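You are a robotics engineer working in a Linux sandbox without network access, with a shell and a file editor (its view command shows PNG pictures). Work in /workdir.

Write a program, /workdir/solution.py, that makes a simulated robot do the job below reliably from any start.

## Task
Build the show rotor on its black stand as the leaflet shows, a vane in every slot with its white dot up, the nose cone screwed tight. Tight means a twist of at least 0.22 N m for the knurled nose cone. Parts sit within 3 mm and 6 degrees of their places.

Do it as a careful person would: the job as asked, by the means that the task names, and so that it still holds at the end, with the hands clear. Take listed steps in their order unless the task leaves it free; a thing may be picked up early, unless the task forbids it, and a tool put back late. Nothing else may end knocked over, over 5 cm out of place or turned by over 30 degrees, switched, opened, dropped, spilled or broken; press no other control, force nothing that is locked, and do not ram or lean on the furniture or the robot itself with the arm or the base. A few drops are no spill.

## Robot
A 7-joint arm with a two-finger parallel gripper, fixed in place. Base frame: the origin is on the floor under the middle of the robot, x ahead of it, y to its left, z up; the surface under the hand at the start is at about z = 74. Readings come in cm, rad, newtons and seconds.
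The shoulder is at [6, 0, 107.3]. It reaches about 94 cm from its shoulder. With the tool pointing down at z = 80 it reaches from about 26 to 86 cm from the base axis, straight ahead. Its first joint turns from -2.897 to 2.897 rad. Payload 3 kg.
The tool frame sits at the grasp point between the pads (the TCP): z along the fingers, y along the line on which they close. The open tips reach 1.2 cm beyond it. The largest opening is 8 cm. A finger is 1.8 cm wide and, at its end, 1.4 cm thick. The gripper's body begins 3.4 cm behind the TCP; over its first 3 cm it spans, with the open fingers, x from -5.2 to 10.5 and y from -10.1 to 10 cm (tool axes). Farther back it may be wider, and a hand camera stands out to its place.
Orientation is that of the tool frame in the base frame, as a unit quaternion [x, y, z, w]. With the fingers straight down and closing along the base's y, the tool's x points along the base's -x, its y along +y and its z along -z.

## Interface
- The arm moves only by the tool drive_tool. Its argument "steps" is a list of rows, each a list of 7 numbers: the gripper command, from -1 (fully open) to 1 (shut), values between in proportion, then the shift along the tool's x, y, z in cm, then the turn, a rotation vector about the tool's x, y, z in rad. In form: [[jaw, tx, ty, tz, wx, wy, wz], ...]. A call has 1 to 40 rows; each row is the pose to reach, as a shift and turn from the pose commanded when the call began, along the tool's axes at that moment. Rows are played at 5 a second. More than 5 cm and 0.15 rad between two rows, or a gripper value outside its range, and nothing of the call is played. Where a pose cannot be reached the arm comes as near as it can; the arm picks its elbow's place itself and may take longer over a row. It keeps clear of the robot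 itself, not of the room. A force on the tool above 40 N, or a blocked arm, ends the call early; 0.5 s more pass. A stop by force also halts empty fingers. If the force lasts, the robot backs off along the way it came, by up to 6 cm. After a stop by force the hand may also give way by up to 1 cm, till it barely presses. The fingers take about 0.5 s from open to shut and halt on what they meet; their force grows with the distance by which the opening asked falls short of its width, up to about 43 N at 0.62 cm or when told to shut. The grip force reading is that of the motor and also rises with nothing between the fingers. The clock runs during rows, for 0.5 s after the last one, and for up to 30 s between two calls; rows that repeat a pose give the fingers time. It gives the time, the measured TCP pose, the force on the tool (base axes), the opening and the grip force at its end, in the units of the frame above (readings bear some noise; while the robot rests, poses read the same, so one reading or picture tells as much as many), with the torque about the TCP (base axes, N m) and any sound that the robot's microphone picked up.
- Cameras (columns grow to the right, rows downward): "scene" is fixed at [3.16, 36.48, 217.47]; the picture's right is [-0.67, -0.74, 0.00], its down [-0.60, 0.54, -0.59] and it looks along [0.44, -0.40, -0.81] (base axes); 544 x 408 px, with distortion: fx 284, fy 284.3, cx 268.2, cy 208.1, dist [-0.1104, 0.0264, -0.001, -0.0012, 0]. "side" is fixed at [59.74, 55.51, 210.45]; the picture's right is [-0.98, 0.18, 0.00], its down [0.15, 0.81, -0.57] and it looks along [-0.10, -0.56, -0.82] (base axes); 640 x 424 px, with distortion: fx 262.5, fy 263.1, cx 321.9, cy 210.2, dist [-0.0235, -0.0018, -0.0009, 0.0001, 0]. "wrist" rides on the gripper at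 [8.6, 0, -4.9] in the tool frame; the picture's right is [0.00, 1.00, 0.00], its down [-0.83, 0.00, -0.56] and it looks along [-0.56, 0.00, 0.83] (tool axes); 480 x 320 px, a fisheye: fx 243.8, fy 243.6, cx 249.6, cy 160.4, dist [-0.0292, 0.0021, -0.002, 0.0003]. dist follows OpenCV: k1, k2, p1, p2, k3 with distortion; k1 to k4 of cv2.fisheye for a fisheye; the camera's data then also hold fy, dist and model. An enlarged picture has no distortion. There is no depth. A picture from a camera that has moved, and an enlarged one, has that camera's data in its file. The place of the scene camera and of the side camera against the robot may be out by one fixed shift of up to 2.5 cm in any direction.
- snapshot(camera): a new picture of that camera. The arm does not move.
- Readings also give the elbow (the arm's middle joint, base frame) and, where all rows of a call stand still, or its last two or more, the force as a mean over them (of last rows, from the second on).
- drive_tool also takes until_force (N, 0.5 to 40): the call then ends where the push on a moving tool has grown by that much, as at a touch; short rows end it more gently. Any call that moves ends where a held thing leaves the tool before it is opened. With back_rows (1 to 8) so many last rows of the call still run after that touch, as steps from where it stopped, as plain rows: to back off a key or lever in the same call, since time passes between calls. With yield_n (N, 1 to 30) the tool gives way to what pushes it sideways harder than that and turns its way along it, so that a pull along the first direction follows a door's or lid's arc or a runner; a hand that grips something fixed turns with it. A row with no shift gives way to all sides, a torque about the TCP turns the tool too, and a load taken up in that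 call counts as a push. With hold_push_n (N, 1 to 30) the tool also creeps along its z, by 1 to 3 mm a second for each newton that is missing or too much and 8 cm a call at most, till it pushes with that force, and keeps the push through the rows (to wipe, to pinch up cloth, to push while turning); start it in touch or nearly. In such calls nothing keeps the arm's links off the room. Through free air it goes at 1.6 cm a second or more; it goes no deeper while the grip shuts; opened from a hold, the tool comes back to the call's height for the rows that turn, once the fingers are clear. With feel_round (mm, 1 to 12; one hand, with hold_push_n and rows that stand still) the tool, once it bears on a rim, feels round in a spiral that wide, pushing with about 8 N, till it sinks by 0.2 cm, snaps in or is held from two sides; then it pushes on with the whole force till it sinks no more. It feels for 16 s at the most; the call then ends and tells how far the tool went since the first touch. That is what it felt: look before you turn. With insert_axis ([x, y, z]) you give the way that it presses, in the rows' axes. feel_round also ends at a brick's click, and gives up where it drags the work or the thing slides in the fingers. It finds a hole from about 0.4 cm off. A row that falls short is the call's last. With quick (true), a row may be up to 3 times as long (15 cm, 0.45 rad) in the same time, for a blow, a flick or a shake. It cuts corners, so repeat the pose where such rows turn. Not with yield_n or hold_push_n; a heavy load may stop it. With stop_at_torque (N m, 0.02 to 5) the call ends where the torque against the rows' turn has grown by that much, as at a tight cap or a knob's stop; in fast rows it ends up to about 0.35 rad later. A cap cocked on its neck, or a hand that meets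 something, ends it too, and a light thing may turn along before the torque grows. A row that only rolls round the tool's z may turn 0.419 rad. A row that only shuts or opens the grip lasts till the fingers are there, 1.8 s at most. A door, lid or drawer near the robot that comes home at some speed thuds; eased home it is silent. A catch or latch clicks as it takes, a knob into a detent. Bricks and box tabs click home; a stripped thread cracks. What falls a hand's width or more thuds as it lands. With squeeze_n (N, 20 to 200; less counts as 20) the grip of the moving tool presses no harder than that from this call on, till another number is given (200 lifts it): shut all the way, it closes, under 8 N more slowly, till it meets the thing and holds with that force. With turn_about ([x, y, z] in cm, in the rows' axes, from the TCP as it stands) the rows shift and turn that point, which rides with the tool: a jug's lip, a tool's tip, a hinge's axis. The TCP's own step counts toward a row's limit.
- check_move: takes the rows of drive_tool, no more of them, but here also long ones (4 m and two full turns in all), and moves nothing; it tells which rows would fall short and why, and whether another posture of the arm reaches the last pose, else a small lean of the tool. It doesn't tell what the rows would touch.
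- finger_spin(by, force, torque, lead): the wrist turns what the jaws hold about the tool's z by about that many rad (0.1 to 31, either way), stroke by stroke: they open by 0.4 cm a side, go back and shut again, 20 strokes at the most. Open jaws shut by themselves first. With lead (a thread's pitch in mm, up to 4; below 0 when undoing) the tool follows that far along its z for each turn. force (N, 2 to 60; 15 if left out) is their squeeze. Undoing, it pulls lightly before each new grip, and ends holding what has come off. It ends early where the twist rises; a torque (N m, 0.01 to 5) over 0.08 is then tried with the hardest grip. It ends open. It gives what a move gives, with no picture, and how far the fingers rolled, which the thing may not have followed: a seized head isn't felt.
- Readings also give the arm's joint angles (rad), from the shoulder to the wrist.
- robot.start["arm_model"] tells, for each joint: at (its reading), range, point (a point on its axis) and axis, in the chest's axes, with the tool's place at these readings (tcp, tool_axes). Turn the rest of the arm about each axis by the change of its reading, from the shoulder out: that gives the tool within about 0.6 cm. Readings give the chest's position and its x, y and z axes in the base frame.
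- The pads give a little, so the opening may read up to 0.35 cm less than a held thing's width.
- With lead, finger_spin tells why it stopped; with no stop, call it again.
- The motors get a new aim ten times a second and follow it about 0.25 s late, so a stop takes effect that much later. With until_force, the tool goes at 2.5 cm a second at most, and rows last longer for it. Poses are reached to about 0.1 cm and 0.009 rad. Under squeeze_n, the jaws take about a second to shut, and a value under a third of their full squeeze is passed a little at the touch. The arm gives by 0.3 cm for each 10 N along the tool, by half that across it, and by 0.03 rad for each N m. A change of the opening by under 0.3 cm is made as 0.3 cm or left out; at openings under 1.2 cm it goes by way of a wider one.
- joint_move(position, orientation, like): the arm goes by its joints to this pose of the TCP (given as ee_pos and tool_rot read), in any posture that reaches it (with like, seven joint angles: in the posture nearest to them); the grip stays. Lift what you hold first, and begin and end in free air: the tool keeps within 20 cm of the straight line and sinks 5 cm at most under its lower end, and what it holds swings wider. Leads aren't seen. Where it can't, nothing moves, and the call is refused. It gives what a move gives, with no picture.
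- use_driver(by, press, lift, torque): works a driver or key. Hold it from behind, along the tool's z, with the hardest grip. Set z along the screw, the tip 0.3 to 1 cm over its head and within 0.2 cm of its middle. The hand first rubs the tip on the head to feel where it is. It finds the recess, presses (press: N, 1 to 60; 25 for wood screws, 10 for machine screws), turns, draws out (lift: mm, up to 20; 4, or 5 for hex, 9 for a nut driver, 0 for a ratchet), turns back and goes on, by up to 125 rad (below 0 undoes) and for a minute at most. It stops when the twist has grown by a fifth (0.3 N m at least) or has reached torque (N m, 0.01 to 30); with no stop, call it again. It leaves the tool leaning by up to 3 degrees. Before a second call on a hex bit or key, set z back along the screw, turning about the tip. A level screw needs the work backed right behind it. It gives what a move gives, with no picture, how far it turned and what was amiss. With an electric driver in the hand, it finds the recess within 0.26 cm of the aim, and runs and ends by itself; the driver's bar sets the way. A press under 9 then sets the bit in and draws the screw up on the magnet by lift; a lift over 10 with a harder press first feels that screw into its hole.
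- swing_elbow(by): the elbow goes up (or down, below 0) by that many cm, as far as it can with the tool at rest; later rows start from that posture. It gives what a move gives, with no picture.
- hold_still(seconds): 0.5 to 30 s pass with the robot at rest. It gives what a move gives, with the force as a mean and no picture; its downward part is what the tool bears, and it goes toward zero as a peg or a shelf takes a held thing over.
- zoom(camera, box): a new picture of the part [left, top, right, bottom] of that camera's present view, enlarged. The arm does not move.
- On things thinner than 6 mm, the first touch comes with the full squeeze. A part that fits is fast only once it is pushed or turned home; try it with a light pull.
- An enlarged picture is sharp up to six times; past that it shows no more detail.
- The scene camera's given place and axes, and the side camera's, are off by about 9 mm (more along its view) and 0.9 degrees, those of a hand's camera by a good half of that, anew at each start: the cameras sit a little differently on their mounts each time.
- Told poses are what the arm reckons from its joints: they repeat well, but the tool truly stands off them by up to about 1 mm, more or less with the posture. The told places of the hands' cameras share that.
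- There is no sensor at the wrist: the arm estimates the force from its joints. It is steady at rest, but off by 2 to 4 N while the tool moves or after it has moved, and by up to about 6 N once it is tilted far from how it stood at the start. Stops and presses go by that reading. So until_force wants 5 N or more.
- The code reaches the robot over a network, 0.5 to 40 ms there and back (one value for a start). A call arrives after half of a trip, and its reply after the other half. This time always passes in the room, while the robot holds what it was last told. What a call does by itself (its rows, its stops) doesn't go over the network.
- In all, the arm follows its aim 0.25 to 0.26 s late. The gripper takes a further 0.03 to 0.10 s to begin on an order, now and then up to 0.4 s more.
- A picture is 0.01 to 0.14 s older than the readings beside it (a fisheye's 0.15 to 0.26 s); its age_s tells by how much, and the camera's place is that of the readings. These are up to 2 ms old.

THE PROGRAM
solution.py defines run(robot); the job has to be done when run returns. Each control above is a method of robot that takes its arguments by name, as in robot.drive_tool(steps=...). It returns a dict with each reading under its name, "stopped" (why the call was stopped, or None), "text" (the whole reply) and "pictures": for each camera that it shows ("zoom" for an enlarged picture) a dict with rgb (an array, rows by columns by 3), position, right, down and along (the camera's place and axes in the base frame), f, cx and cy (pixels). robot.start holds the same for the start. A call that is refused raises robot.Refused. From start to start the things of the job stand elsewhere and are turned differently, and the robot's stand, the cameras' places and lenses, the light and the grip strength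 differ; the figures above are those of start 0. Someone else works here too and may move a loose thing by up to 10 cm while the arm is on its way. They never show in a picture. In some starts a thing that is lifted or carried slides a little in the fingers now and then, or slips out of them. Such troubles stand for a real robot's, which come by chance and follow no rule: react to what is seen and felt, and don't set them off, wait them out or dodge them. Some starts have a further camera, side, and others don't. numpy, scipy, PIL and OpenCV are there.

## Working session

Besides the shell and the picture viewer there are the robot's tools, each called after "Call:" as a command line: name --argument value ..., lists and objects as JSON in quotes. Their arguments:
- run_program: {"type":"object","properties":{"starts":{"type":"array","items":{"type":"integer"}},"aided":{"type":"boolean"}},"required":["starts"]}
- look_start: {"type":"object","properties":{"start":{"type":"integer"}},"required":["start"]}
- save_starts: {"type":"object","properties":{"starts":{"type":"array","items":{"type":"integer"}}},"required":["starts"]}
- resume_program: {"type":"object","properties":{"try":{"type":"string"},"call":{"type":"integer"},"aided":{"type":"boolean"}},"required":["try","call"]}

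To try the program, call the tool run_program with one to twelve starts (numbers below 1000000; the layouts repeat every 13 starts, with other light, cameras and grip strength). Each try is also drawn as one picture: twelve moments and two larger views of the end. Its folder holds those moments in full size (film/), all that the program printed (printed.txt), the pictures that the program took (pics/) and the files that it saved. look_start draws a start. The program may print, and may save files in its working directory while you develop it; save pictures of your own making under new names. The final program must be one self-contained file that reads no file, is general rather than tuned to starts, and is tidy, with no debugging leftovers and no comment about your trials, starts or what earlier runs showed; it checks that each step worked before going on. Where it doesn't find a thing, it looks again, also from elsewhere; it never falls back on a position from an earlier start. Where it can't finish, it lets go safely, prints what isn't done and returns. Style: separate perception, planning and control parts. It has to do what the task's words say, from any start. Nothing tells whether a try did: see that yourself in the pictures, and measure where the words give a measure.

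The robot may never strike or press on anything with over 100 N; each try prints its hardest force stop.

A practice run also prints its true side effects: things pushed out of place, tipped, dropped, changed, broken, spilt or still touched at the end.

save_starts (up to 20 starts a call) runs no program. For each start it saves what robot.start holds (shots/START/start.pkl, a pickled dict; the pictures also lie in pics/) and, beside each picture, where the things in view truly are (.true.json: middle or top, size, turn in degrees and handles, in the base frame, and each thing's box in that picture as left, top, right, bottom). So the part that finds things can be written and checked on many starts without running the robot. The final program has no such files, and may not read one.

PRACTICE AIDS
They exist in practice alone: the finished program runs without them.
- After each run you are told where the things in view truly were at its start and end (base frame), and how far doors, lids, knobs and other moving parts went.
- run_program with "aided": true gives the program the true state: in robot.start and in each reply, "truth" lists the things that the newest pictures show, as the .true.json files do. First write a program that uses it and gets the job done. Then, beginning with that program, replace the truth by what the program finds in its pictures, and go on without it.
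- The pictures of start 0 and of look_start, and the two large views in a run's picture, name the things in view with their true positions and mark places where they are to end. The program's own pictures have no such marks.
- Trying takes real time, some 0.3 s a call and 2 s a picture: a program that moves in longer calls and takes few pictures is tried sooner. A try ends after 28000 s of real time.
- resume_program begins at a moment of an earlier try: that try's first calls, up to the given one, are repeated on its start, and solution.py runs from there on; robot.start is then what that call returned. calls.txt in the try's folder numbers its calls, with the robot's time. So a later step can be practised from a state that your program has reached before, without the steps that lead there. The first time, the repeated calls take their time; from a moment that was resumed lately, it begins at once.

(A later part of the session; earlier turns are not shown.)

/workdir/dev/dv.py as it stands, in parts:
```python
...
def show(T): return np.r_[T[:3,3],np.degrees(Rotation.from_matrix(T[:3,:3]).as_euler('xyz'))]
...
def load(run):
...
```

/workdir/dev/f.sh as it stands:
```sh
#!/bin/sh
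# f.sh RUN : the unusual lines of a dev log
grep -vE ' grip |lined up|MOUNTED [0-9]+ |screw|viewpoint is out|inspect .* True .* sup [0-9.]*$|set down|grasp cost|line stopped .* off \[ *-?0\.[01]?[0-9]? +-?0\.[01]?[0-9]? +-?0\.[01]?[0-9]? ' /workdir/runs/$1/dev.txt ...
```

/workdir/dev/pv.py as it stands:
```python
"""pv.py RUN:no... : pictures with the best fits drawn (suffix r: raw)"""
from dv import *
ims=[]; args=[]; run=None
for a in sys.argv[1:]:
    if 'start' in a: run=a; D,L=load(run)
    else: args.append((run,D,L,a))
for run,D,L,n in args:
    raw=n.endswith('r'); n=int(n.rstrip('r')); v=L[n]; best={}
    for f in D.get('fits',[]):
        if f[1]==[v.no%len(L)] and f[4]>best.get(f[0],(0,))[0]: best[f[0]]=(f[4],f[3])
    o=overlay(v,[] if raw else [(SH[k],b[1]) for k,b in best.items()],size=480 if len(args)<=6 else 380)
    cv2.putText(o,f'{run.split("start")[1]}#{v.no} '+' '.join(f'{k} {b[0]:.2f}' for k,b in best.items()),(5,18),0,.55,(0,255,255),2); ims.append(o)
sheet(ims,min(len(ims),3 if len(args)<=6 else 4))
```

Call:
run_program --starts '[32,33,34,35,36,37,38,39,40,41]'

```text
start 32: the program ran to its end; ended at 686 s after 381 calls; force stops 0; side effects: none; picture: runs/034_start32/film.png
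truly, at the start (base frame, cm): slotted rotor disc middle [53.2, 42.8, 76.1], turned -134.0 degrees; locking plate middle [46.6, 7.5, 75.0], turned -115.0 degrees; rotor vane middle [67.5, 48.8, 75.2], turned -125.0 degrees; rotor vane middle [81.7, 43.1, 75.2], turned 65.0 degrees; rotor vane middle [67.9, 18.3, 75.2], turned 16.0 degrees; rotor vane middle [53.8, 29.8, 75.2], turned -171.0 degrees; rotor vane middle [66.0, 27.7, 75.6], turned 179.0 degrees; rotor vane middle [46.2, 23.2, 75.2], turned 51.0 degrees; rotor vane middle [33.1, 7.8, 75.2], turned -179.0 degrees; rotor vane middle [55.4, -13.4, 75.2], turned -42.0 degrees; rotor vane middle [44.2, -22.9, 75.2], turned -53.0 degrees; rotor vane middle [68.8, 10.4, 75.2], turned -52.0 degrees; knurled nose cone middle [41.8, -13.0, 76.1], turned -11.0 degrees
truly, at the end (base frame, cm): slotted rotor disc middle [57.5, 16.0, 81.1], turned -91.0 degrees; locking plate middle [57.4, 16.0, 82.8], turned -95.0 degrees; rotor vane middle [63.7, 13.8, 80.5], turned -20.0 degrees; rotor vane middle [63.8, 17.9, 80.5], turned 16.0 degrees; rotor vane middle [51.2, 14.1, 80.5], turned -164.0 degrees; rotor vane middle [51.3, 18.2, 80.5], turned 160.0 degrees; rotor vane middle [53.5, 10.8, 80.5], turned -128.0 degrees; rotor vane middle [53.8, 21.4, 80.5], turned 125.0 degrees; rotor vane middle [57.3, 9.4, 80.5], turned -91.0 degrees; rotor vane middle [61.2, 10.6, 80.5], turned -56.0 degrees; rotor vane middle [61.5, 21.2, 80.5], turned 52.0 degrees; rotor vane middle [57.7, 22.5, 80.5], turned 89.0 degrees; knurled nose cone middle [57.5, 16.0, 85.9], turned -159.0 degrees; show rotor leaflet middle [85.3, 9.6, 87.3], turned -91.0 degrees; vane holder middle [66.5, 35.0, 74.7], turned -90.0 degrees; vane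 holder middle [67.4, -4.0, 74.7], turned -90.0 degrees
The rotor is built and its nose cone is tight.

start 33: the program ran to its end; ended at 760 s after 430 calls; force stops 0; side effects: none; picture: runs/034_start33/film.png
truly, at the start (base frame, cm): slotted rotor disc middle [55.6, -6.3, 76.1], turned -94.0 degrees; locking plate middle [63.6, -59.1, 75.0], turned 3.0 degrees; rotor vane middle [78.3, 16.4, 75.2], turned -161.0 degrees; rotor vane middle [84.5, 8.8, 75.2], turned 93.0 degrees; rotor vane middle [73.4, -21.5, 75.2], turned -33.0 degrees; rotor vane middle [53.2, -17.2, 75.2], turned -57.0 degrees; rotor vane middle [71.9, -6.2, 75.6], turned 180.0 degrees; rotor vane middle [55.1, -29.2, 75.2], turned 15.0 degrees; rotor vane middle [65.8, -35.2, 75.2], turned -85.0 degrees; rotor vane middle [48.4, -38.3, 75.2], turned 134.0 degrees; rotor vane middle [57.3, -36.4, 75.2], turned 71.0 degrees; rotor vane middle [79.1, -34.5, 75.2], turned -81.0 degrees; knurled nose cone middle [48.4, -52.3, 76.1], turned 145.0 degrees
truly, at the end (base frame, cm): slotted rotor disc middle [62.5, -19.0, 81.1], turned -90.0 degrees; locking plate middle [62.5, -19.0, 82.8], turned -91.0 degrees; rotor vane middle [66.4, -13.7, 80.5], turned 54.0 degrees; rotor vane middle [68.7, -16.9, 80.5], turned 18.0 degrees; rotor vane middle [62.5, -12.4, 80.5], turned 90.0 degrees; rotor vane middle [62.5, -25.5, 80.5], turned -90.0 degrees; rotor vane middle [56.2, -16.9, 80.5], turned 162.0 degrees; rotor vane middle [58.6, -13.6, 80.5], turned 126.0 degrees; rotor vane middle [56.2, -21.0, 80.5], turned -162.0 degrees; rotor vane middle [68.7, -21.0, 80.5], turned -18.0 degrees; rotor vane middle [58.6, -24.3, 80.5], turned -126.0 degrees; rotor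 vane middle [66.3, -24.3, 80.5], turned -54.0 degrees; knurled nose cone middle [62.5, -19.0, 85.9], turned 179.0 degrees; vane holder middle [72.4, -39.0, 74.7], turned -90.0 degrees; vane holder middle [72.3, 1.2, 74.7], turned -89.0 degrees; show rotor leaflet middle [93.2, -18.8, 87.3], turned -93.0 degrees
Setback: the arm did not arrive (the held thing left the tool).
Setback: the nose cone is not tight on its seat.
The rotor is built and its nose cone is tight.

start 34: the program ran to its end; ended at 610 s after 359 calls; force stops 0; side effects: none; picture: runs/034_start34/film.png
truly, at the start (base frame, cm): slotted rotor disc middle [79.8, 7.5, 76.1], turned 90.0 degrees; locking plate middle [50.5, -7.0, 75.0], turned 100.0 degrees; rotor vane middle [56.5, 12.6, 75.2], turned -18.0 degrees; rotor vane middle [75.5, 39.5, 75.6], turned 84.0 degrees; rotor vane middle [82.1, 17.6, 75.2], turned -135.0 degrees; rotor vane middle [52.4, 22.7, 75.2], turned 11.0 degrees; rotor vane middle [66.3, 16.6, 75.2], turned -60.0 degrees; rotor vane middle [81.6, -30.4, 75.2], turned 1.0 degrees; rotor vane middle [70.6, -0.7, 75.2], turned 45.0 degrees; rotor vane middle [58.0, -30.4, 75.2], turned 41.0 degrees; rotor vane middle [76.5, -16.7, 75.6], turned 92.0 degrees; rotor vane middle [62.2, -7.9, 75.2], turned 98.0 degrees; knurled nose cone middle [70.3, -16.1, 76.1], turned -143.0 degrees
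truly, at the end (base frame, cm): slotted rotor disc middle [67.5, 6.0, 81.1], turned 90.0 degrees; locking plate middle [67.6, 6.0, 82.8], turned 115.0 degrees; rotor vane middle [67.5, 12.6, 80.5], turned 90.0 degrees; rotor vane middle [73.7, 3.9, 80.5], turned -18.0 degrees; rotor vane middle [61.3, 8.1, 80.5], turned 162.0 degrees; rotor vane middle [61.3, 4.0, 80.5], turned -162.0 degrees; rotor vane middle [71.4, 0.7, 80.5], turned -54.0 degrees; rotor vane middle [71.4, 11.3, 80.5], turned 54.0 degrees; rotor vane middle [63.6, 0.7, 80.5], turned -126.0 degrees; rotor vane middle [73.8, 8.0, 80.5], turned 18.0 degrees; rotor vane middle [67.5, -0.6, 80.5], turned -90.0 degrees; rotor vane middle [63.7, 11.3, 80.5], turned 126.0 degrees; knurled nose cone middle [67.5, 6.0, 85.9], turned 88.0 degrees; vane holder middle [79.8, -14.8, 74.7], turned -92.0 degrees; show rotor leaflet middle [98.4, -1.7, 87.3], turned -92.0 degrees; vane holder middle [75.8, 31.8, 74.7], turned -99.0 degrees
The rotor is built and its nose cone is tight.

start 35: the program ran to its end; ended at 801 s after 445 calls; force stops 0; side effects: none; picture: runs/034_start35/film.png
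truly, at the start (base frame, cm): slotted rotor disc middle [52.0, 22.0, 76.1], turned 12.0 degrees; locking plate middle [62.3, -40.2, 75.0], turned 69.0 degrees; rotor vane middle [82.7, 21.5, 75.2], turned -77.0 degrees; rotor vane middle [63.3, 30.2, 75.2], turned -32.0 degrees; rotor vane middle [68.7, 7.5, 75.2], turned -11.0 degrees; rotor vane middle [61.6, 21.8, 75.2], turned -112.0 degrees; rotor vane middle [57.6, 7.3, 75.2], turned 42.0 degrees; rotor vane middle [60.9, -15.2, 75.2], turned -135.0 degrees; rotor vane middle [57.7, -26.3, 75.2], turned 72.0 degrees; rotor vane middle [44.2, -26.0, 75.2], turned -107.0 degrees; rotor vane middle [69.2, -13.9, 75.4], turned 135.0 degrees; rotor vane middle [73.1, -34.5, 75.2], turned -166.0 degrees; knurled nose cone middle [71.4, -1.6, 76.1], turned -68.0 degrees; vane holder middle [74.1, -17.9, 74.7], turned -100.0 degrees
truly, at the end (base frame, cm): slotted rotor disc middle [62.5, 1.0, 81.1], turned -92.0 degrees; locking plate middle [62.5, 0.9, 82.8], turned -54.0 degrees; rotor vane middle [58.9, 6.4, 80.5], turned 124.0 degrees; rotor vane middle [56.3, 3.3, 80.5], turned 160.0 degrees; rotor vane middle [68.8, 2.7, 80.5], turned 16.0 degrees; rotor vane middle [68.7, -1.3, 80.5], turned -20.0 degrees; rotor vane middle [66.6, 6.1, 80.5], turned 52.0 degrees; rotor vane middle [62.2, -5.6, 80.5], turned -92.0 degrees; rotor vane middle [62.8, 7.5, 80.5], turned 88.0 degrees; rotor vane middle [56.2, -0.8, 80.5], turned -164.0 degrees; rotor vane middle [66.1, -4.5, 80.5], turned -56.0 degrees; rotor vane middle [58.4, -4.2, 80.5], turned -128.0 degrees; knurled nose cone middle [62.5, 1.0, 85.9], turned 71.0 degrees; vane holder middle [72.4, 21.0, 74.7], turned -90.0 degrees; vane holder middle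 [74.1, -17.9, 74.7], turned -100.0 degrees; show rotor leaflet middle [93.9, -8.3, 87.3], turned -94.0 degrees
Setback: the nose cone is not where it was.
The rotor is built and its nose cone is tight.

start 36: the program ran to its end; ended at 878 s after 503 calls; force stops 0; side effects: none; picture: runs/034_start36/film.png
truly, at the start (base frame, cm): slotted rotor disc middle [35.3, 48.1, 76.1], turned 148.0 degrees; locking plate middle [49.5, 28.7, 75.0], turned -25.0 degrees; rotor vane middle [46.8, 72.0, 74.9], turned 124.0 degrees; rotor vane middle [58.9, 57.7, 75.2], turned 161.0 degrees; rotor vane middle [44.7, 52.2, 75.2], turned -36.0 degrees; rotor vane middle [35.1, 81.7, 75.2], turned 112.0 degrees; rotor vane middle [24.0, 50.1, 75.2], turned -113.0 degrees; rotor vane middle [82.8, 27.5, 75.2], turned -74.0 degrees; rotor vane middle [73.6, 25.7, 75.2], turned -149.0 degrees; rotor vane middle [63.2, 49.9, 75.3], turned 58.0 degrees; rotor vane middle [84.7, 41.3, 75.2], turned 75.0 degrees; rotor vane middle [60.6, 19.5, 75.2], turned -145.0 degrees; knurled nose cone middle [66.7, 29.4, 76.1], turned -99.0 degrees
truly, at the end (base frame, cm): slotted rotor disc middle [50.6, 44.9, 81.1], turned 135.0 degrees; locking plate middle [50.6, 45.0, 82.8], turned -42.0 degrees; rotor vane middle [55.2, 40.3, 80.5], turned -45.0 degrees; rotor vane middle [44.7, 41.9, 80.5], turned -153.0 degrees; rotor vane middle [44.1, 45.9, 80.5], turned 171.0 degrees; rotor vane middle [49.5, 51.4, 80.5], turned 99.0 degrees; rotor vane middle [47.6, 39.0, 80.5], turned -117.0 degrees; rotor vane middle [53.5, 50.8, 80.5], turned 63.0 degrees; rotor vane middle [57.1, 43.9, 80.5], turned -9.0 degrees; rotor vane middle [45.9, 49.5, 80.5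], turned 135.0 degrees; rotor vane middle [56.4, 47.9, 80.5], turned 27.0 degrees; rotor vane middle [51.6, 38.4, 80.5], turned -81.0 degrees; knurled nose cone middle [50.5, 44.9, 85.9], turned 116.0 degrees; vane holder middle [68.9, 40.0, 74.7], turned -45.0 degrees; vane holder middle [43.5, 65.6, 74.7], turned -43.0 degrees; show rotor leaflet middle [71.3, 66.5, 87.3], turned -45.0 degrees
Setback: the arm did not arrive (the held thing left the tool).
Setback: the arm did not arrive (the held thing left the tool).
The rotor is built and its nose cone is tight.

start 37: the program ran to its end; ended at 625 s after 365 calls; force stops 0; side effects: none; picture: runs/034_start37/film.png
truly, at the start (base frame, cm): slotted rotor disc middle [52.7, 44.3, 76.1], turned 176.0 degrees; locking plate middle [43.3, 8.3, 75.0], turned 13.0 degrees; rotor vane middle [69.7, 21.3, 75.2], turned 108.0 degrees; rotor vane middle [76.8, 50.5, 75.2], turned 63.0 degrees; rotor vane middle [65.0, 50.1, 75.2], turned 33.0 degrees; rotor vane middle [51.9, 23.3, 75.2], turned -19.0 degrees; rotor vane middle [50.9, 30.2, 75.2], turned 138.0 degrees; rotor vane middle [57.5, -6.8, 75.2], turned 4.0 degrees; rotor vane middle [49.8, -19.6, 75.2], turned -112.0 degrees; rotor vane middle [70.7, -21.3, 75.2], turned 161.0 degrees; rotor vane middle [44.7, -1.9, 75.2], turned 8.0 degrees; rotor vane middle [79.3, -5.8, 75.2], turned 63.0 degrees; knurled nose cone middle [46.4, -9.6, 76.1], turned -166.0 degrees
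truly, at the end (base frame, cm): slotted rotor disc middle [57.5, 16.0, 81.1], turned 88.0 degrees; locking plate middle [57.6, 16.0, 82.8], turned 59.0 degrees; rotor vane middle [61.6, 21.2, 80.5], turned 52.0 degrees; rotor vane middle [51.2, 14.2, 80.5], turned -164.0 degrees; rotor vane middle [53.9, 21.5, 80.5], turned 124.0 degrees; rotor vane middle [61.2, 10.6, 80.5], turned -56.0 degrees; rotor vane middle [57.3, 9.5, 80.5], turned -92.0 degrees; rotor vane middle [63.8, 17.8, 80.5], turned 16.0 degrees; rotor vane middle [51.4, 18.3, 80.5], turned 160.0 degrees; rotor vane middle [53.5, 10.9, 80.5], turned -128.0 degrees; rotor vane middle [63.7, 13.8, 80.5], turned -20.0 degrees; rotor vane middle [57.8, 22.6, 80.5], turned 88.0 degrees; knurled nose cone middle [57.5, 16.0, 85.9], turned 79.0 degrees; vane holder middle [67.4, 36.0, 74.7], turned -90.0 degrees; vane holder middle [67.4, -4.0, 74.7], turned -90.0 degrees; show rotor leaflet middle [88.2, 20.4, 87.3], turned -93.0 degrees
The rotor is built and its nose cone is tight.

start 38: the program ran to its end; ended at 796 s after 460 calls; force stops 0; side effects: none; picture: runs/034_start38/film.png
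truly, at the start (base frame, cm): slotted rotor disc middle [55.2, 54.1, 76.1], turned 148.0 degrees; locking plate middle [45.4, 0.6, 75.0], turned 23.0 degrees; rotor vane middle [78.2, 28.8, 75.2], turned -36.0 degrees; rotor vane middle [47.5, 35.5, 75.2], turned 117.0 degrees; rotor vane middle [60.7, 36.9, 75.2], turned -132.0 degrees; rotor vane middle [70.8, 21.7, 75.2], turned -3.0 degrees; rotor vane middle [58.1, 17.5, 75.2], turned -35.0 degrees; rotor vane middle [48.1, 19.0, 75.2], turned -121.0 degrees; rotor vane middle [70.0, 28.7, 75.2], turned -106.0 degrees; rotor vane middle [80.2, 15.3, 75.2], turned -86.0 degrees; rotor vane middle [67.0, 0.9, 75.3], turned 104.0 degrees; rotor vane middle [71.0, -11.9, 75.2], turned 131.0 degrees; knurled nose cone middle [80.9, -1.8, 76.1], turned 86.0 degrees
truly, at the end (base frame, cm): slotted rotor disc middle [62.5, 26.0, 81.1], turned 89.0 degrees; locking plate middle [62.6, 26.0, 82.8], turned 13.0 degrees; rotor vane middle [62.6, 32.6, 80.5], turned 89.0 degrees; rotor vane middle [56.2, 24.0, 80.5], turned -163.0 degrees; rotor vane middle [68.8, 27.9, 80.5], turned 17.0 degrees; rotor vane middle [66.3, 20.6, 80.5], turned -55.0 degrees; rotor vane middle [56.3, 28.1, 80.5], turned 161.0 degrees; rotor vane middle [58.7, 31.4, 80.5], turned 125.0 degrees; rotor vane middle [58.6, 20.7, 80.5], turned -127.0 degrees; rotor vane middle [62.4, 19.4, 80.5], turned -91.0 degrees; rotor vane middle [68.8, 23.8, 80.5], turned -19.0 degrees; rotor vane middle [66.5, 31.2, 80.5], turned 53.0 degrees; knurled nose cone middle [62.5, 26.0, 85.9], turned -45.0 degrees; vane holder middle [72.4, 6.0, 74.7], turned -90.0 degrees; vane holder middle [72.4, 46.0, 74.7], turned -90.0 degrees; show rotor leaflet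 middle [95.8, 23.7, 87.3], turned -90.0 degrees
Setback: the arm did not arrive (the held thing left the tool).
Setback: the arm did not arrive (the held thing left the tool).
The rotor is built and its nose cone is tight.

start 39: the program ran to its end; ended at 719 s after 437 calls; force stops 0; side effects: none; picture: runs/034_start39/film.png
truly, at the start (base frame, cm): slotted rotor disc middle [52.8, 42.8, 76.1], turned 79.0 degrees; locking plate middle [46.1, 1.4, 75.0], turned 176.0 degrees; rotor vane middle [55.4, 51.0, 75.2], turned -1.0 degrees; rotor vane middle [76.4, 50.8, 75.2], turned -6.0 degrees; rotor vane middle [62.2, 22.0, 75.2], turned 161.0 degrees; rotor vane middle [59.0, 31.3, 75.2], turned -36.0 degrees; rotor vane middle [34.6, 23.0, 75.2], turned 130.0 degrees; rotor vane middle [54.0, 24.2, 75.2], turned -154.0 degrees; rotor vane middle [64.8, 10.5, 75.2], turned -146.0 degrees; rotor vane middle [58.3, -12.2, 75.2], turned -147.0 degrees; rotor vane middle [56.4, -4.0, 75.2], turned -26.0 degrees; rotor vane middle [45.0, 12.2, 75.2], turned 133.0 degrees; knurled nose cone middle [87.6, -8.5, 76.1], turned 45.0 degrees
truly, at the end (base frame, cm): slotted rotor disc middle [57.5, 16.0, 81.1], turned 90.0 degrees; locking plate middle [57.5, 16.1, 82.8], turned -157.0 degrees; rotor vane middle [63.8, 18.0, 80.5], turned 18.0 degrees; rotor vane middle [61.4, 21.3, 80.5], turned 54.0 degrees; rotor vane middle [53.7, 10.7, 80.5], turned -125.0 degrees; rotor vane middle [53.7, 21.3, 80.5], turned 126.0 degrees; rotor vane middle [57.6, 9.5, 80.5], turned -89.0 degrees; rotor vane middle [51.3, 18.1, 80.5], turned 162.0 degrees; rotor vane middle [61.4, 10.7, 80.5], turned -53.0 degrees; rotor vane middle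 [63.8, 13.9, 80.5], turned -18.0 degrees; rotor vane middle [51.3, 14.0, 80.5], turned -162.0 degrees; rotor vane middle [57.6, 22.6, 80.5], turned 90.0 degrees; knurled nose cone middle [57.5, 16.0, 85.9], turned -27.0 degrees; show rotor leaflet middle [85.5, 20.5, 87.3], turned -91.0 degrees; vane holder middle [67.4, 36.0, 74.7], turned -90.0 degrees; vane holder middle [67.4, -4.0, 74.7], turned -90.0 degrees
The rotor is built and its nose cone is tight.

start 40: the program ran to its end; ended at 1804 s after 1081 calls; force stops 0; side effects: br vane8 on the floor; picture: runs/034_start40/film.png
truly, at the start (base frame, cm): slotted rotor disc middle [24.7, 50.1, 76.1], turned -26.0 degrees; locking plate middle [45.9, 32.2, 75.0], turned -12.0 degrees; rotor vane middle [39.2, 55.2, 75.2], turned 27.0 degrees; rotor vane middle [38.9, 41.5, 75.2], turned 67.0 degrees; rotor vane middle [56.7, 62.1, 75.2], turned 50.0 degrees; rotor vane middle [27.4, 62.9, 75.2], turned -124.0 degrees; rotor vane middle [31.0, 79.1, 75.2], turned -60.0 degrees; rotor vane middle [66.3, 43.9, 75.4], turned -47.0 degrees; rotor vane middle [63.3, 15.1, 75.2], turned 166.0 degrees; rotor vane middle [84.0, 21.8, 75.2], turned -105.0 degrees; rotor vane middle [53.1, 54.7, 75.2], turned 99.0 degrees; rotor vane middle [56.9, 26.5, 75.2], turned 48.0 degrees; knurled nose cone middle [52.1, 19.5, 76.1], turned -31.0 degrees
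truly, at the end (base frame, cm): slotted rotor disc middle [50.6, 44.9, 81.1], turned -45.0 degrees; locking plate middle [45.9, 32.2, 75.0], turned -12.0 degrees; rotor vane middle [44.0, 45.9, 80.3], turned 171.0 degrees; rotor vane middle [51.6, 38.4, 80.3], turned -81.0 degrees; rotor vane middle [44.7, 41.9, 80.3], turned -153.0 degrees; rotor vane middle [57.1, 43.9, 80.3], turned -9.0 degrees; rotor vane middle [56.4, 47.9, 80.3], turned 27.0 degrees; rotor vane middle [45.9, 49.5, 80.3], turned 135.0 degrees; rotor vane middle [55.3, 40.2, 80.3], turned -45.0 degrees; rotor vane middle [53.5, 50.8, 80.3], turned 63.0 degrees; rotor vane middle [34.9, 22.0, 0.9], turned 24.0 degrees; rotor vane middle [47.6, 39.0, 80.3], turned -117.0 degrees; knurled nose cone middle [52.1, 19.5, 76.1], turned -31.0 degrees
Setback: the arm did not arrive (the held thing left the tool).
Setback: the vane is not where it was.
Setback: the arm did not arrive (the held thing left the tool).
Setback: the arm did not arrive (the held thing left the tool).
Setback: the arm did not arrive (the held thing left the tool).
Setback: the vane was not found.
Setback: the vane was not found.
Setback: the vane was not found.
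Setback: the vane was not found.
Setback: the vane was not found.
Setback: the vane was not found.
Setback: the vane was not found.
Setback: the vane was not found.
Setback: the vane was not found.
Setback: the vane was not found.
Setback: the vane was not found.
Setback: the vane was not found.
Setback: the vane was not found.
Setback: the vane was not found.
Gave up: the same step failed again and again. Not done: mounting the vane, mounting the locking plate, mounting the nose cone, tightening the nose cone.

start 41: the program ran to its end; ended at 704 s after 408 calls; force stops 0; side effects: none; picture: runs/034_start41/film.png
truly, at the start (base frame, cm): slotted rotor disc middle [49.9, 44.5, 76.1], turned 106.0 degrees; locking plate middle [43.3, 10.9, 75.0], turned -177.0 degrees; rotor vane middle [54.4, 6.7, 75.2], turned -33.0 degrees; rotor vane middle [75.3, 47.5, 75.2], turned -109.0 degrees; rotor vane middle [67.0, 18.6, 75.2], turned 147.0 degrees; rotor vane middle [64.8, 51.4, 74.9], turned 143.0 degrees; rotor vane middle [56.6, 26.2, 75.2], turned -5.0 degrees; rotor vane middle [71.0, 10.0, 75.2], turned -90.0 degrees; rotor vane middle [54.3, -3.7, 75.2], turned 94.0 degrees; rotor vane middle [63.6, -23.9, 75.2], turned 83.0 degrees; rotor vane middle [63.3, -3.6, 75.5], turned 135.0 degrees; rotor vane middle [67.7, -12.5, 75.5], turned 64.0 degrees; knurled nose cone middle [46.7, -14.8, 76.1], turned -124.0 degrees; vane holder middle [64.5, 39.0, 74.7], turned -112.0 degrees
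truly, at the end (base frame, cm): slotted rotor disc middle [57.5, 16.0, 81.1], turned 91.0 degrees; locking plate middle [57.5, 16.0, 82.8], turned -159.0 degrees; rotor vane middle [51.3, 13.9, 80.5], turned -161.0 degrees; rotor vane middle [63.8, 14.1, 80.5], turned -17.0 degrees; rotor vane middle [57.6, 9.5, 80.5], turned -89.0 degrees; rotor vane middle [63.7, 18.1, 80.5], turned 19.0 degrees; rotor vane middle [53.7, 10.7, 80.5], turned -125.0 degrees; rotor vane middle [57.4, 22.6, 80.5], turned 91.0 degrees; rotor vane middle [53.6, 21.3, 80.5], turned 127.0 degrees; rotor vane middle [61.3, 21.4, 80.5], turned 55.0 degrees; rotor vane middle [51.2, 18.0, 80.5], turned 163.0 degrees; rotor vane middle [61.4, 10.8, 80.5], turned -53.0 degrees; knurled nose cone middle [57.5, 16.0, 85.9], turned 76.0 degrees; show rotor leaflet middle [87.5, 15.4, 87.3], turned -94.0 degrees; vane holder middle [67.5, -4.0, 74.7], turned -90.0 degrees; vane holder middle [64.5, 39.0, 74.7], turned -112.0 degrees
The rotor is built and its nose cone is tight.
```

```bash
cd /workdir; dev/f.sh 034_start40 | head -40; echo; dev/f.sh 034_start33; grep screw runs/034_start33/dev.txt | cut -c1-200
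```

```text
[29] cal 50.53 44.93 73.90 -0.0 -0.0 135.2
[29] survey #11 v(53,55) v(57,26) v(84,22) v(57,62) v(39,55) v(31,79) v(63,15) v(66,44) v(39,42) v(27,63) p(46,32) d(25,50) c(52,1
[92] #18 inspect disc True 24.79 50.14 73.93 0.0 0.0 154.4 sup 0.75>0.77(6)
[102] swing the held thing left the tool; 
[102] !! #19 the arm did not arrive (the held thing left the tool) <carry travel swing expect> 0.74
[132] survey #29 v(57,27) v(57,62) v(39,55) v(27,63) v(31,79) v(66,44) v(84,22) v(63,15) v(31,36) v(34,24) p(46,32) d(28,50) c(52,
[147] #30 inspect disc True 28.22 50.56 73.94 -0.1 0.1 150.7 sup 0.76>0.78(6)
[171] #36 inspect vane False 36.31 53.98 73.90 0.0 0.0 24.0 sup 0.20>0.59(26)
[171] !! #36 the vane is not where it was <pick approach inspect> 
[207] survey #46 v(84,22) v(34,52) v(31,79) v(63,15) v(57,26) v(66,44) v(57,62) v(34,24) v(31,36) v(27,63) p(46,32) c(52,19)
[377] swing the held thing left the tool; 
[377] !! #81 the arm did not arrive (the held thing left the tool) <set_down travel swing expect> 0.22>0.69(8)
[440] survey #103 v(31,79) v(27,63) v(63,15) v(84,22) p(46,32) c(52,19)
[468] swing the held thing left the tool; 
[468] !! #105 the arm did not arrive (the held thing left the tool) <carry travel swing expect> 0.72
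[531] survey #127 v(27,71) v(31,79) v(63,15) v(84,22) p(46,32) c(52,19)
[602] #138 inspect vane True 32.31 48.26 74.97 -89.1 2.8 -170.1 sup 0.24>0.70(2)
[608] #139 inspect vane True 32.70 45.82 74.99 89.5 2.0 -171.2 sup 0.47>0.77(2)
[674] swing the held thing left the tool; 
[674] !! #150 the arm did not arrive (the held thing left the tool) <carry travel swing expect> 0.81
[738] survey #172 v(36,59) v(84,22) p(46,32) c(52,19)
[756] #173 inspect vane True 33.49 58.07 75.06 -89.7 4.3 3.8 sup 0.58>0.80(3)
[809] #183 inspect vane True 84.79 24.90 73.91 -0.2 1.8 -104.3 sup 0.63>0.69(2)
[829] line None off [-0.35 -0.39 -0.77 0. -0. -0. ] F [ 0.2 2.7 -1.8]
[829] !! #188 the vane was not found <persist advance mount fetch> 
[888] survey #210 p(46,32) c(52,19)
[888] !! #210 the vane was not found <persist advance mount fetch> 
[958] survey #232 p(46,32) c(52,19)
[958] !! #232 the vane was not found <persist advance mount fetch> 
[1034] survey #255 p(46,32) c(85,47) h(43,66) h(69,34)
[1034] !! #255 the vane was not found <persist advance mount fetch> 
[1110] survey #277 p(46,32) c(85,47) h(43,66) h(69,34)
[1110] !! #277 the vane was not found <persist advance mount fetch> 
[1180] survey #299 p(46,32) c(86,47)
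[1180] !! #299 the vane was not found <persist advance mount fetch> 
[1256] survey #322 p(46,32) c(52,19)
[1256] !! #322 the vane was not found <persist advance mount fetch> 
[1331] survey #344 p(46,32) c(52,19)
[1331] !! #344 the vane was not found <persist advance mount fetch> 
[1407] survey #366 p(46,32) c(52,19)

[26] cal 62.66 -19.03 73.92 -0.1 -0.0 89.7
[76] survey #23 v(85,9) v(58,-36) v(55,-29) v(74,-22) v(53,-17) v(79,-35) v(78,16) v(66,-35) v(48,-38) v(72,-6) p(64,-59) d(56,-6)
[122] #27 inspect disc True 55.68 -6.47 74.03 -0.2 -0.2 86.2 sup 0.74>0.75(6)
[176] #40 inspect vane True 52.19 -30.11 74.03 0.6 1.2 15.2 sup 0.44>0.70(2)
[279] line  5:  changed by off [ 0.06 -0.03 1.68 0. -0. -0. ] F [ 1.5 -0.7 -1.6]
[439] swing the held thing left the tool; 
[439] !! #104 the arm did not arrive (the held thing left the tool) <carry travel swing expect> 0.70
[467] survey #114 v(70,-9) p(64,-59) c(48,-52)
[544] line  4:  changed by off [-0.02 -0.04 0.75 0. -0. 0. ] F [-0.8 -0.2 -0.3]
[709] !! #133 the nose cone is not tight on its seat <build persist advance tighten> 
[598]   screw None rolled 16.005 z 85.78 []
[665]   screw None rolled 16.005 z 85.48 []
[689]   screw the twist at the wrist rose to the torque asked for rolled 1.414 z 85.26 []
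[736]   screw the twist at the wrist rose to the torque asked for rolled 0.035 z 85.36 []
```

View /workdir/runs/034_start40/film.png

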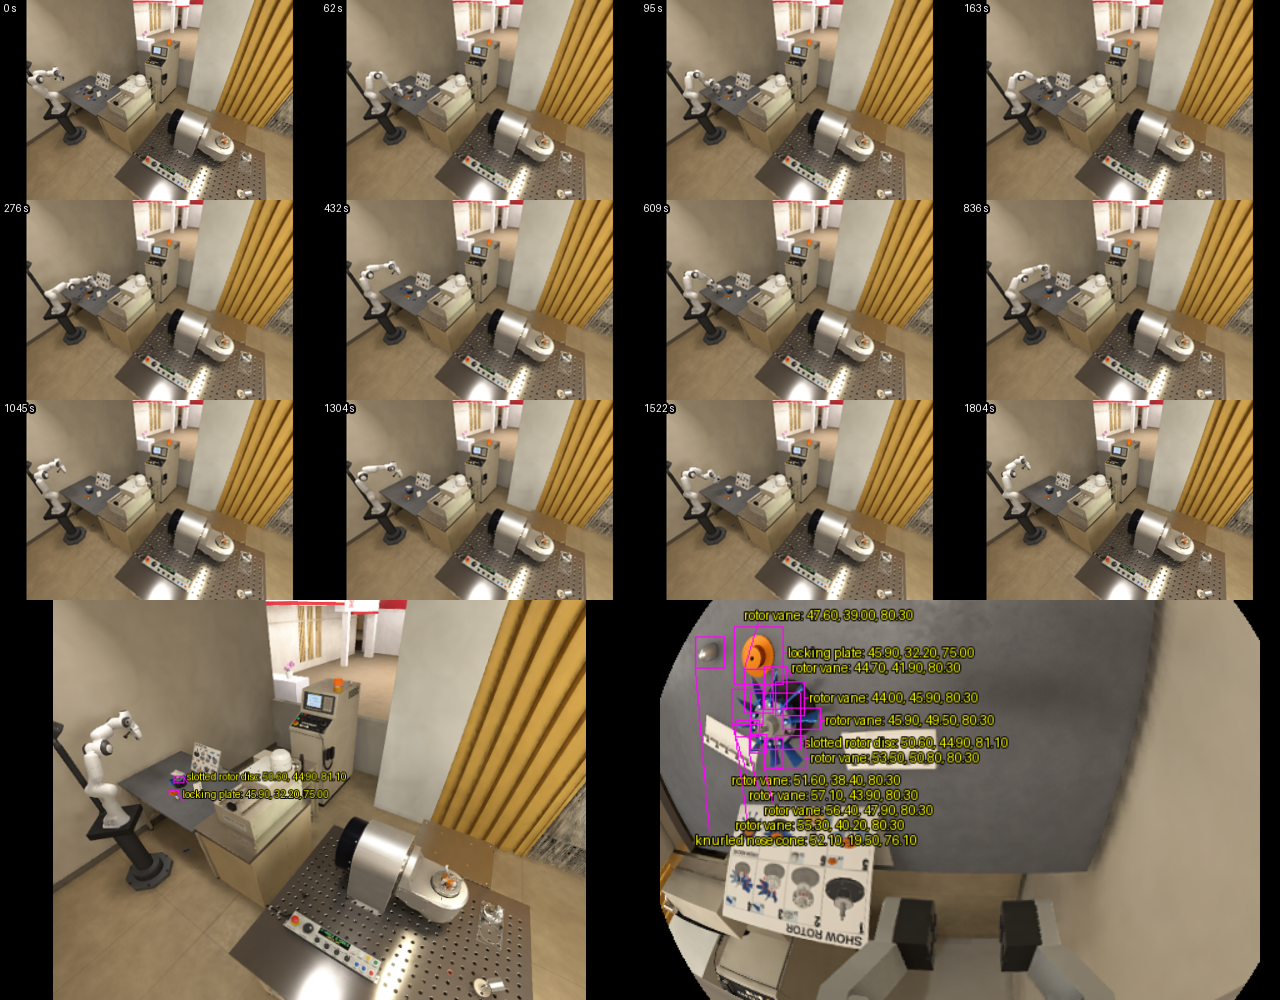

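```bash
cd /workdir && grep -n -B12 -A3 '#81 the arm' runs/034_start40/dev.txt | cut -c1-220; sed -n '/^2[0-9][0-9] /p' runs/034_start40/calls.txt | awk '$2>355 && $2<385' | cut -c1-260; cd dev; python3 - <<'EOF'
from dv import *
D,L=load('034_start40')
for n in (79,80,81,82):
    print(n,show(L[n].tool),[(nm,T[:3,3].round(1),k) for nm,T,k in D['scenes'][n] if k!='r'][:9])
EOF
cd ..; python3 dev/pv.py 034_start40 80 81 2r 3r 4r 5r
```

```text
61-[338]  #73 MOUNTED 5 yes sup 0.80
62-[344]  #74 inspect vane True 29.11 33.31 74.01 0.9 1.4 55.0 sup 0.73
63-[351]  #75 grip 2.92 -0.04 1.72 -5.3 -10.2 179.7 w 0.41 sup 0.70 z 7.09
64-[356]  #76 grip 2.94 -0.04 1.69 -5.3 -10.4 179.7 w 0.41 sup 0.71 z 10.03
65-[358]  #77 grip 2.93 -0.03 1.69 -5.3 -10.6 179.8 w 0.41 sup 0.73 z 7.90
66-[358]   lined up: base 0.81 corr [ 0.07 -0.05 -0.45  0.   -0.    0.01] q [ 1.1  0.5 -0.4  2.1  0.7  0.5  1.6]
67-[360]  #78 grip 2.96 -0.04 1.69 -4.9 -10.1 179.6 w 0.41 sup 0.70 z 5.31
68-[363]  #79 MOUNTED 6 yes sup 0.81
69-[368]  #80 inspect vane True 31.63 21.82 73.97 0.8 1.5 40.4 sup 0.77
70-[374]  #81 grip 3.76 -0.24 3.41 -1.9 -44.2 -180.0 w 0.28 sup 0.22>0.69(8) z 3.73
71-[374]  set down
72-[377]   swing the held thing left the tool; the commanded pose is now the measured one off [ 0.01 -0.02  0.01  0.   -0.    0.  ] q [ 0.69 -0.04  0.02  2.7  -0.    0.69  0.  ] like [ 0.69 -0.03  0.01  2.69  0.    0.69 
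73:[377] !! #81 the arm did not arrive (the held thing left the tool) <set_down travel swing expect> 0.22>0.69(8)
74-[382]  #82 MOUNTED 7 NO sup 0.16>0.22(13)
75-[398] !! #87 a viewpoint is out of reach <persist take_stock face_rotor travel> 
76-[440] survey #103 v(31,79) v(27,63) v(63,15) v(84,22) p(46,32) c(52,19) l(78,66) h(43,66) h(69,34)
224 355.1 s joint_move
225 356.0 s joint_move
226 356.0 s zoom
227 357.7 s drive_tool
228 357.7 s zoom
229 360.5 s drive_tool
230 360.5 s zoom
231 361.8 s drive_tool
232 363.3 s drive_tool
233 363.3 s zoom
234 364.9 s drive_tool
235 367.7 s joint_move
236 367.8 s zoom
237 369.1 s drive_tool
238 371.4 s drive_tool
239 372.8 s drive_tool
240 374.3 s drive_tool
241 374.3 s zoom
242 376.7 s joint_move
243 377.8 s drive_tool
244 379.1 s drive_tool
245 381.9 s joint_move
246 381.9 s zoom
79 [ 51.1    37.32   87.69  174.501 -10.566  99.41 ] [('vane', array([85. , 24.9, 73.9]), 'l'), ('vane', array([29.1, 81.8, 73.9]), 'l'), ('vane', array([66.3, 14.5, 73.9]), 'l'), ('vane', array([31.5, 21.9, 73.9]), 'l'), ('vane', array([51.1, 41.6, 79.2]), 'l'), ('vane', array([29.3, 65.3, 73.9]), 'l'), ('plate', array([45.9, 32.2, 73.8]), 'l'), ('cone', array([52.1, 19.2, 73.9]), 'l'), ('leaflet', array([71.1, 58.5, 73.9]), 'l')]
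80 [  35.12    24.55    82.39   179.994  -11.946 -143.978] [('vane', array([85. , 24.9, 73.9]), 'l'), ('vane', array([29.1, 81.8, 73.9]), 'l'), ('vane', array([66.3, 14.5, 73.9]), 'l'), ('vane', array([31.5, 21.9, 73.9]), 'l'), ('vane', array([29.3, 65.3, 73.9]), 'l'), ('plate', array([45.9, 32.2, 73.8]), 'l'), ('cone', array([52.1, 19.2, 73.9]), 'l'), ('leaflet', array([71.1, 58.5, 73.9]), 'l'), ('holder', array([43.1, 66.1, 73.8]), 'l')]
81 [  33.91    23.75    82.53   179.977  -12.016 -139.616] [('vane', array([85. , 24.9, 73.9]), 'l'), ('vane', array([29.1, 81.8, 73.9]), 'l'), ('vane', array([66.3, 14.5, 73.9]), 'l'), ('vane', array([31.6, 21.8, 74. ]), 'h'), ('vane', array([29.3, 65.3, 73.9]), 'l'), ('plate', array([45.9, 32.2, 73.8]), 'l'), ('cone', array([52.1, 19.2, 73.9]), 'l'), ('leaflet', array([71.1, 58.5, 73.9]), 'l'), ('holder', array([43.1, 66.1, 73.8]), 'l')]
82 [  51.16    45.54    95.64  -179.823  -20.083 -134.853] [('vane', array([85. , 24.9, 73.9]), 'l'), ('vane', array([29.1, 81.8, 73.9]), 'l'), ('vane', array([66.3, 14.5, 73.9]), 'l'), ('vane', array([29.3, 65.3, 73.9]), 'l'), ('plate', array([45.9, 32.2, 73.8]), 'l'), ('cone', array([52.1, 19.2, 73.9]), 'l'), ('leaflet', array([71.1, 58.5, 73.9]), 'l'), ('holder', array([43.1, 66.1, 73.8]), 'l'), ('holder', array([69.2, 33.9, 73.8]), 'l')]
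```

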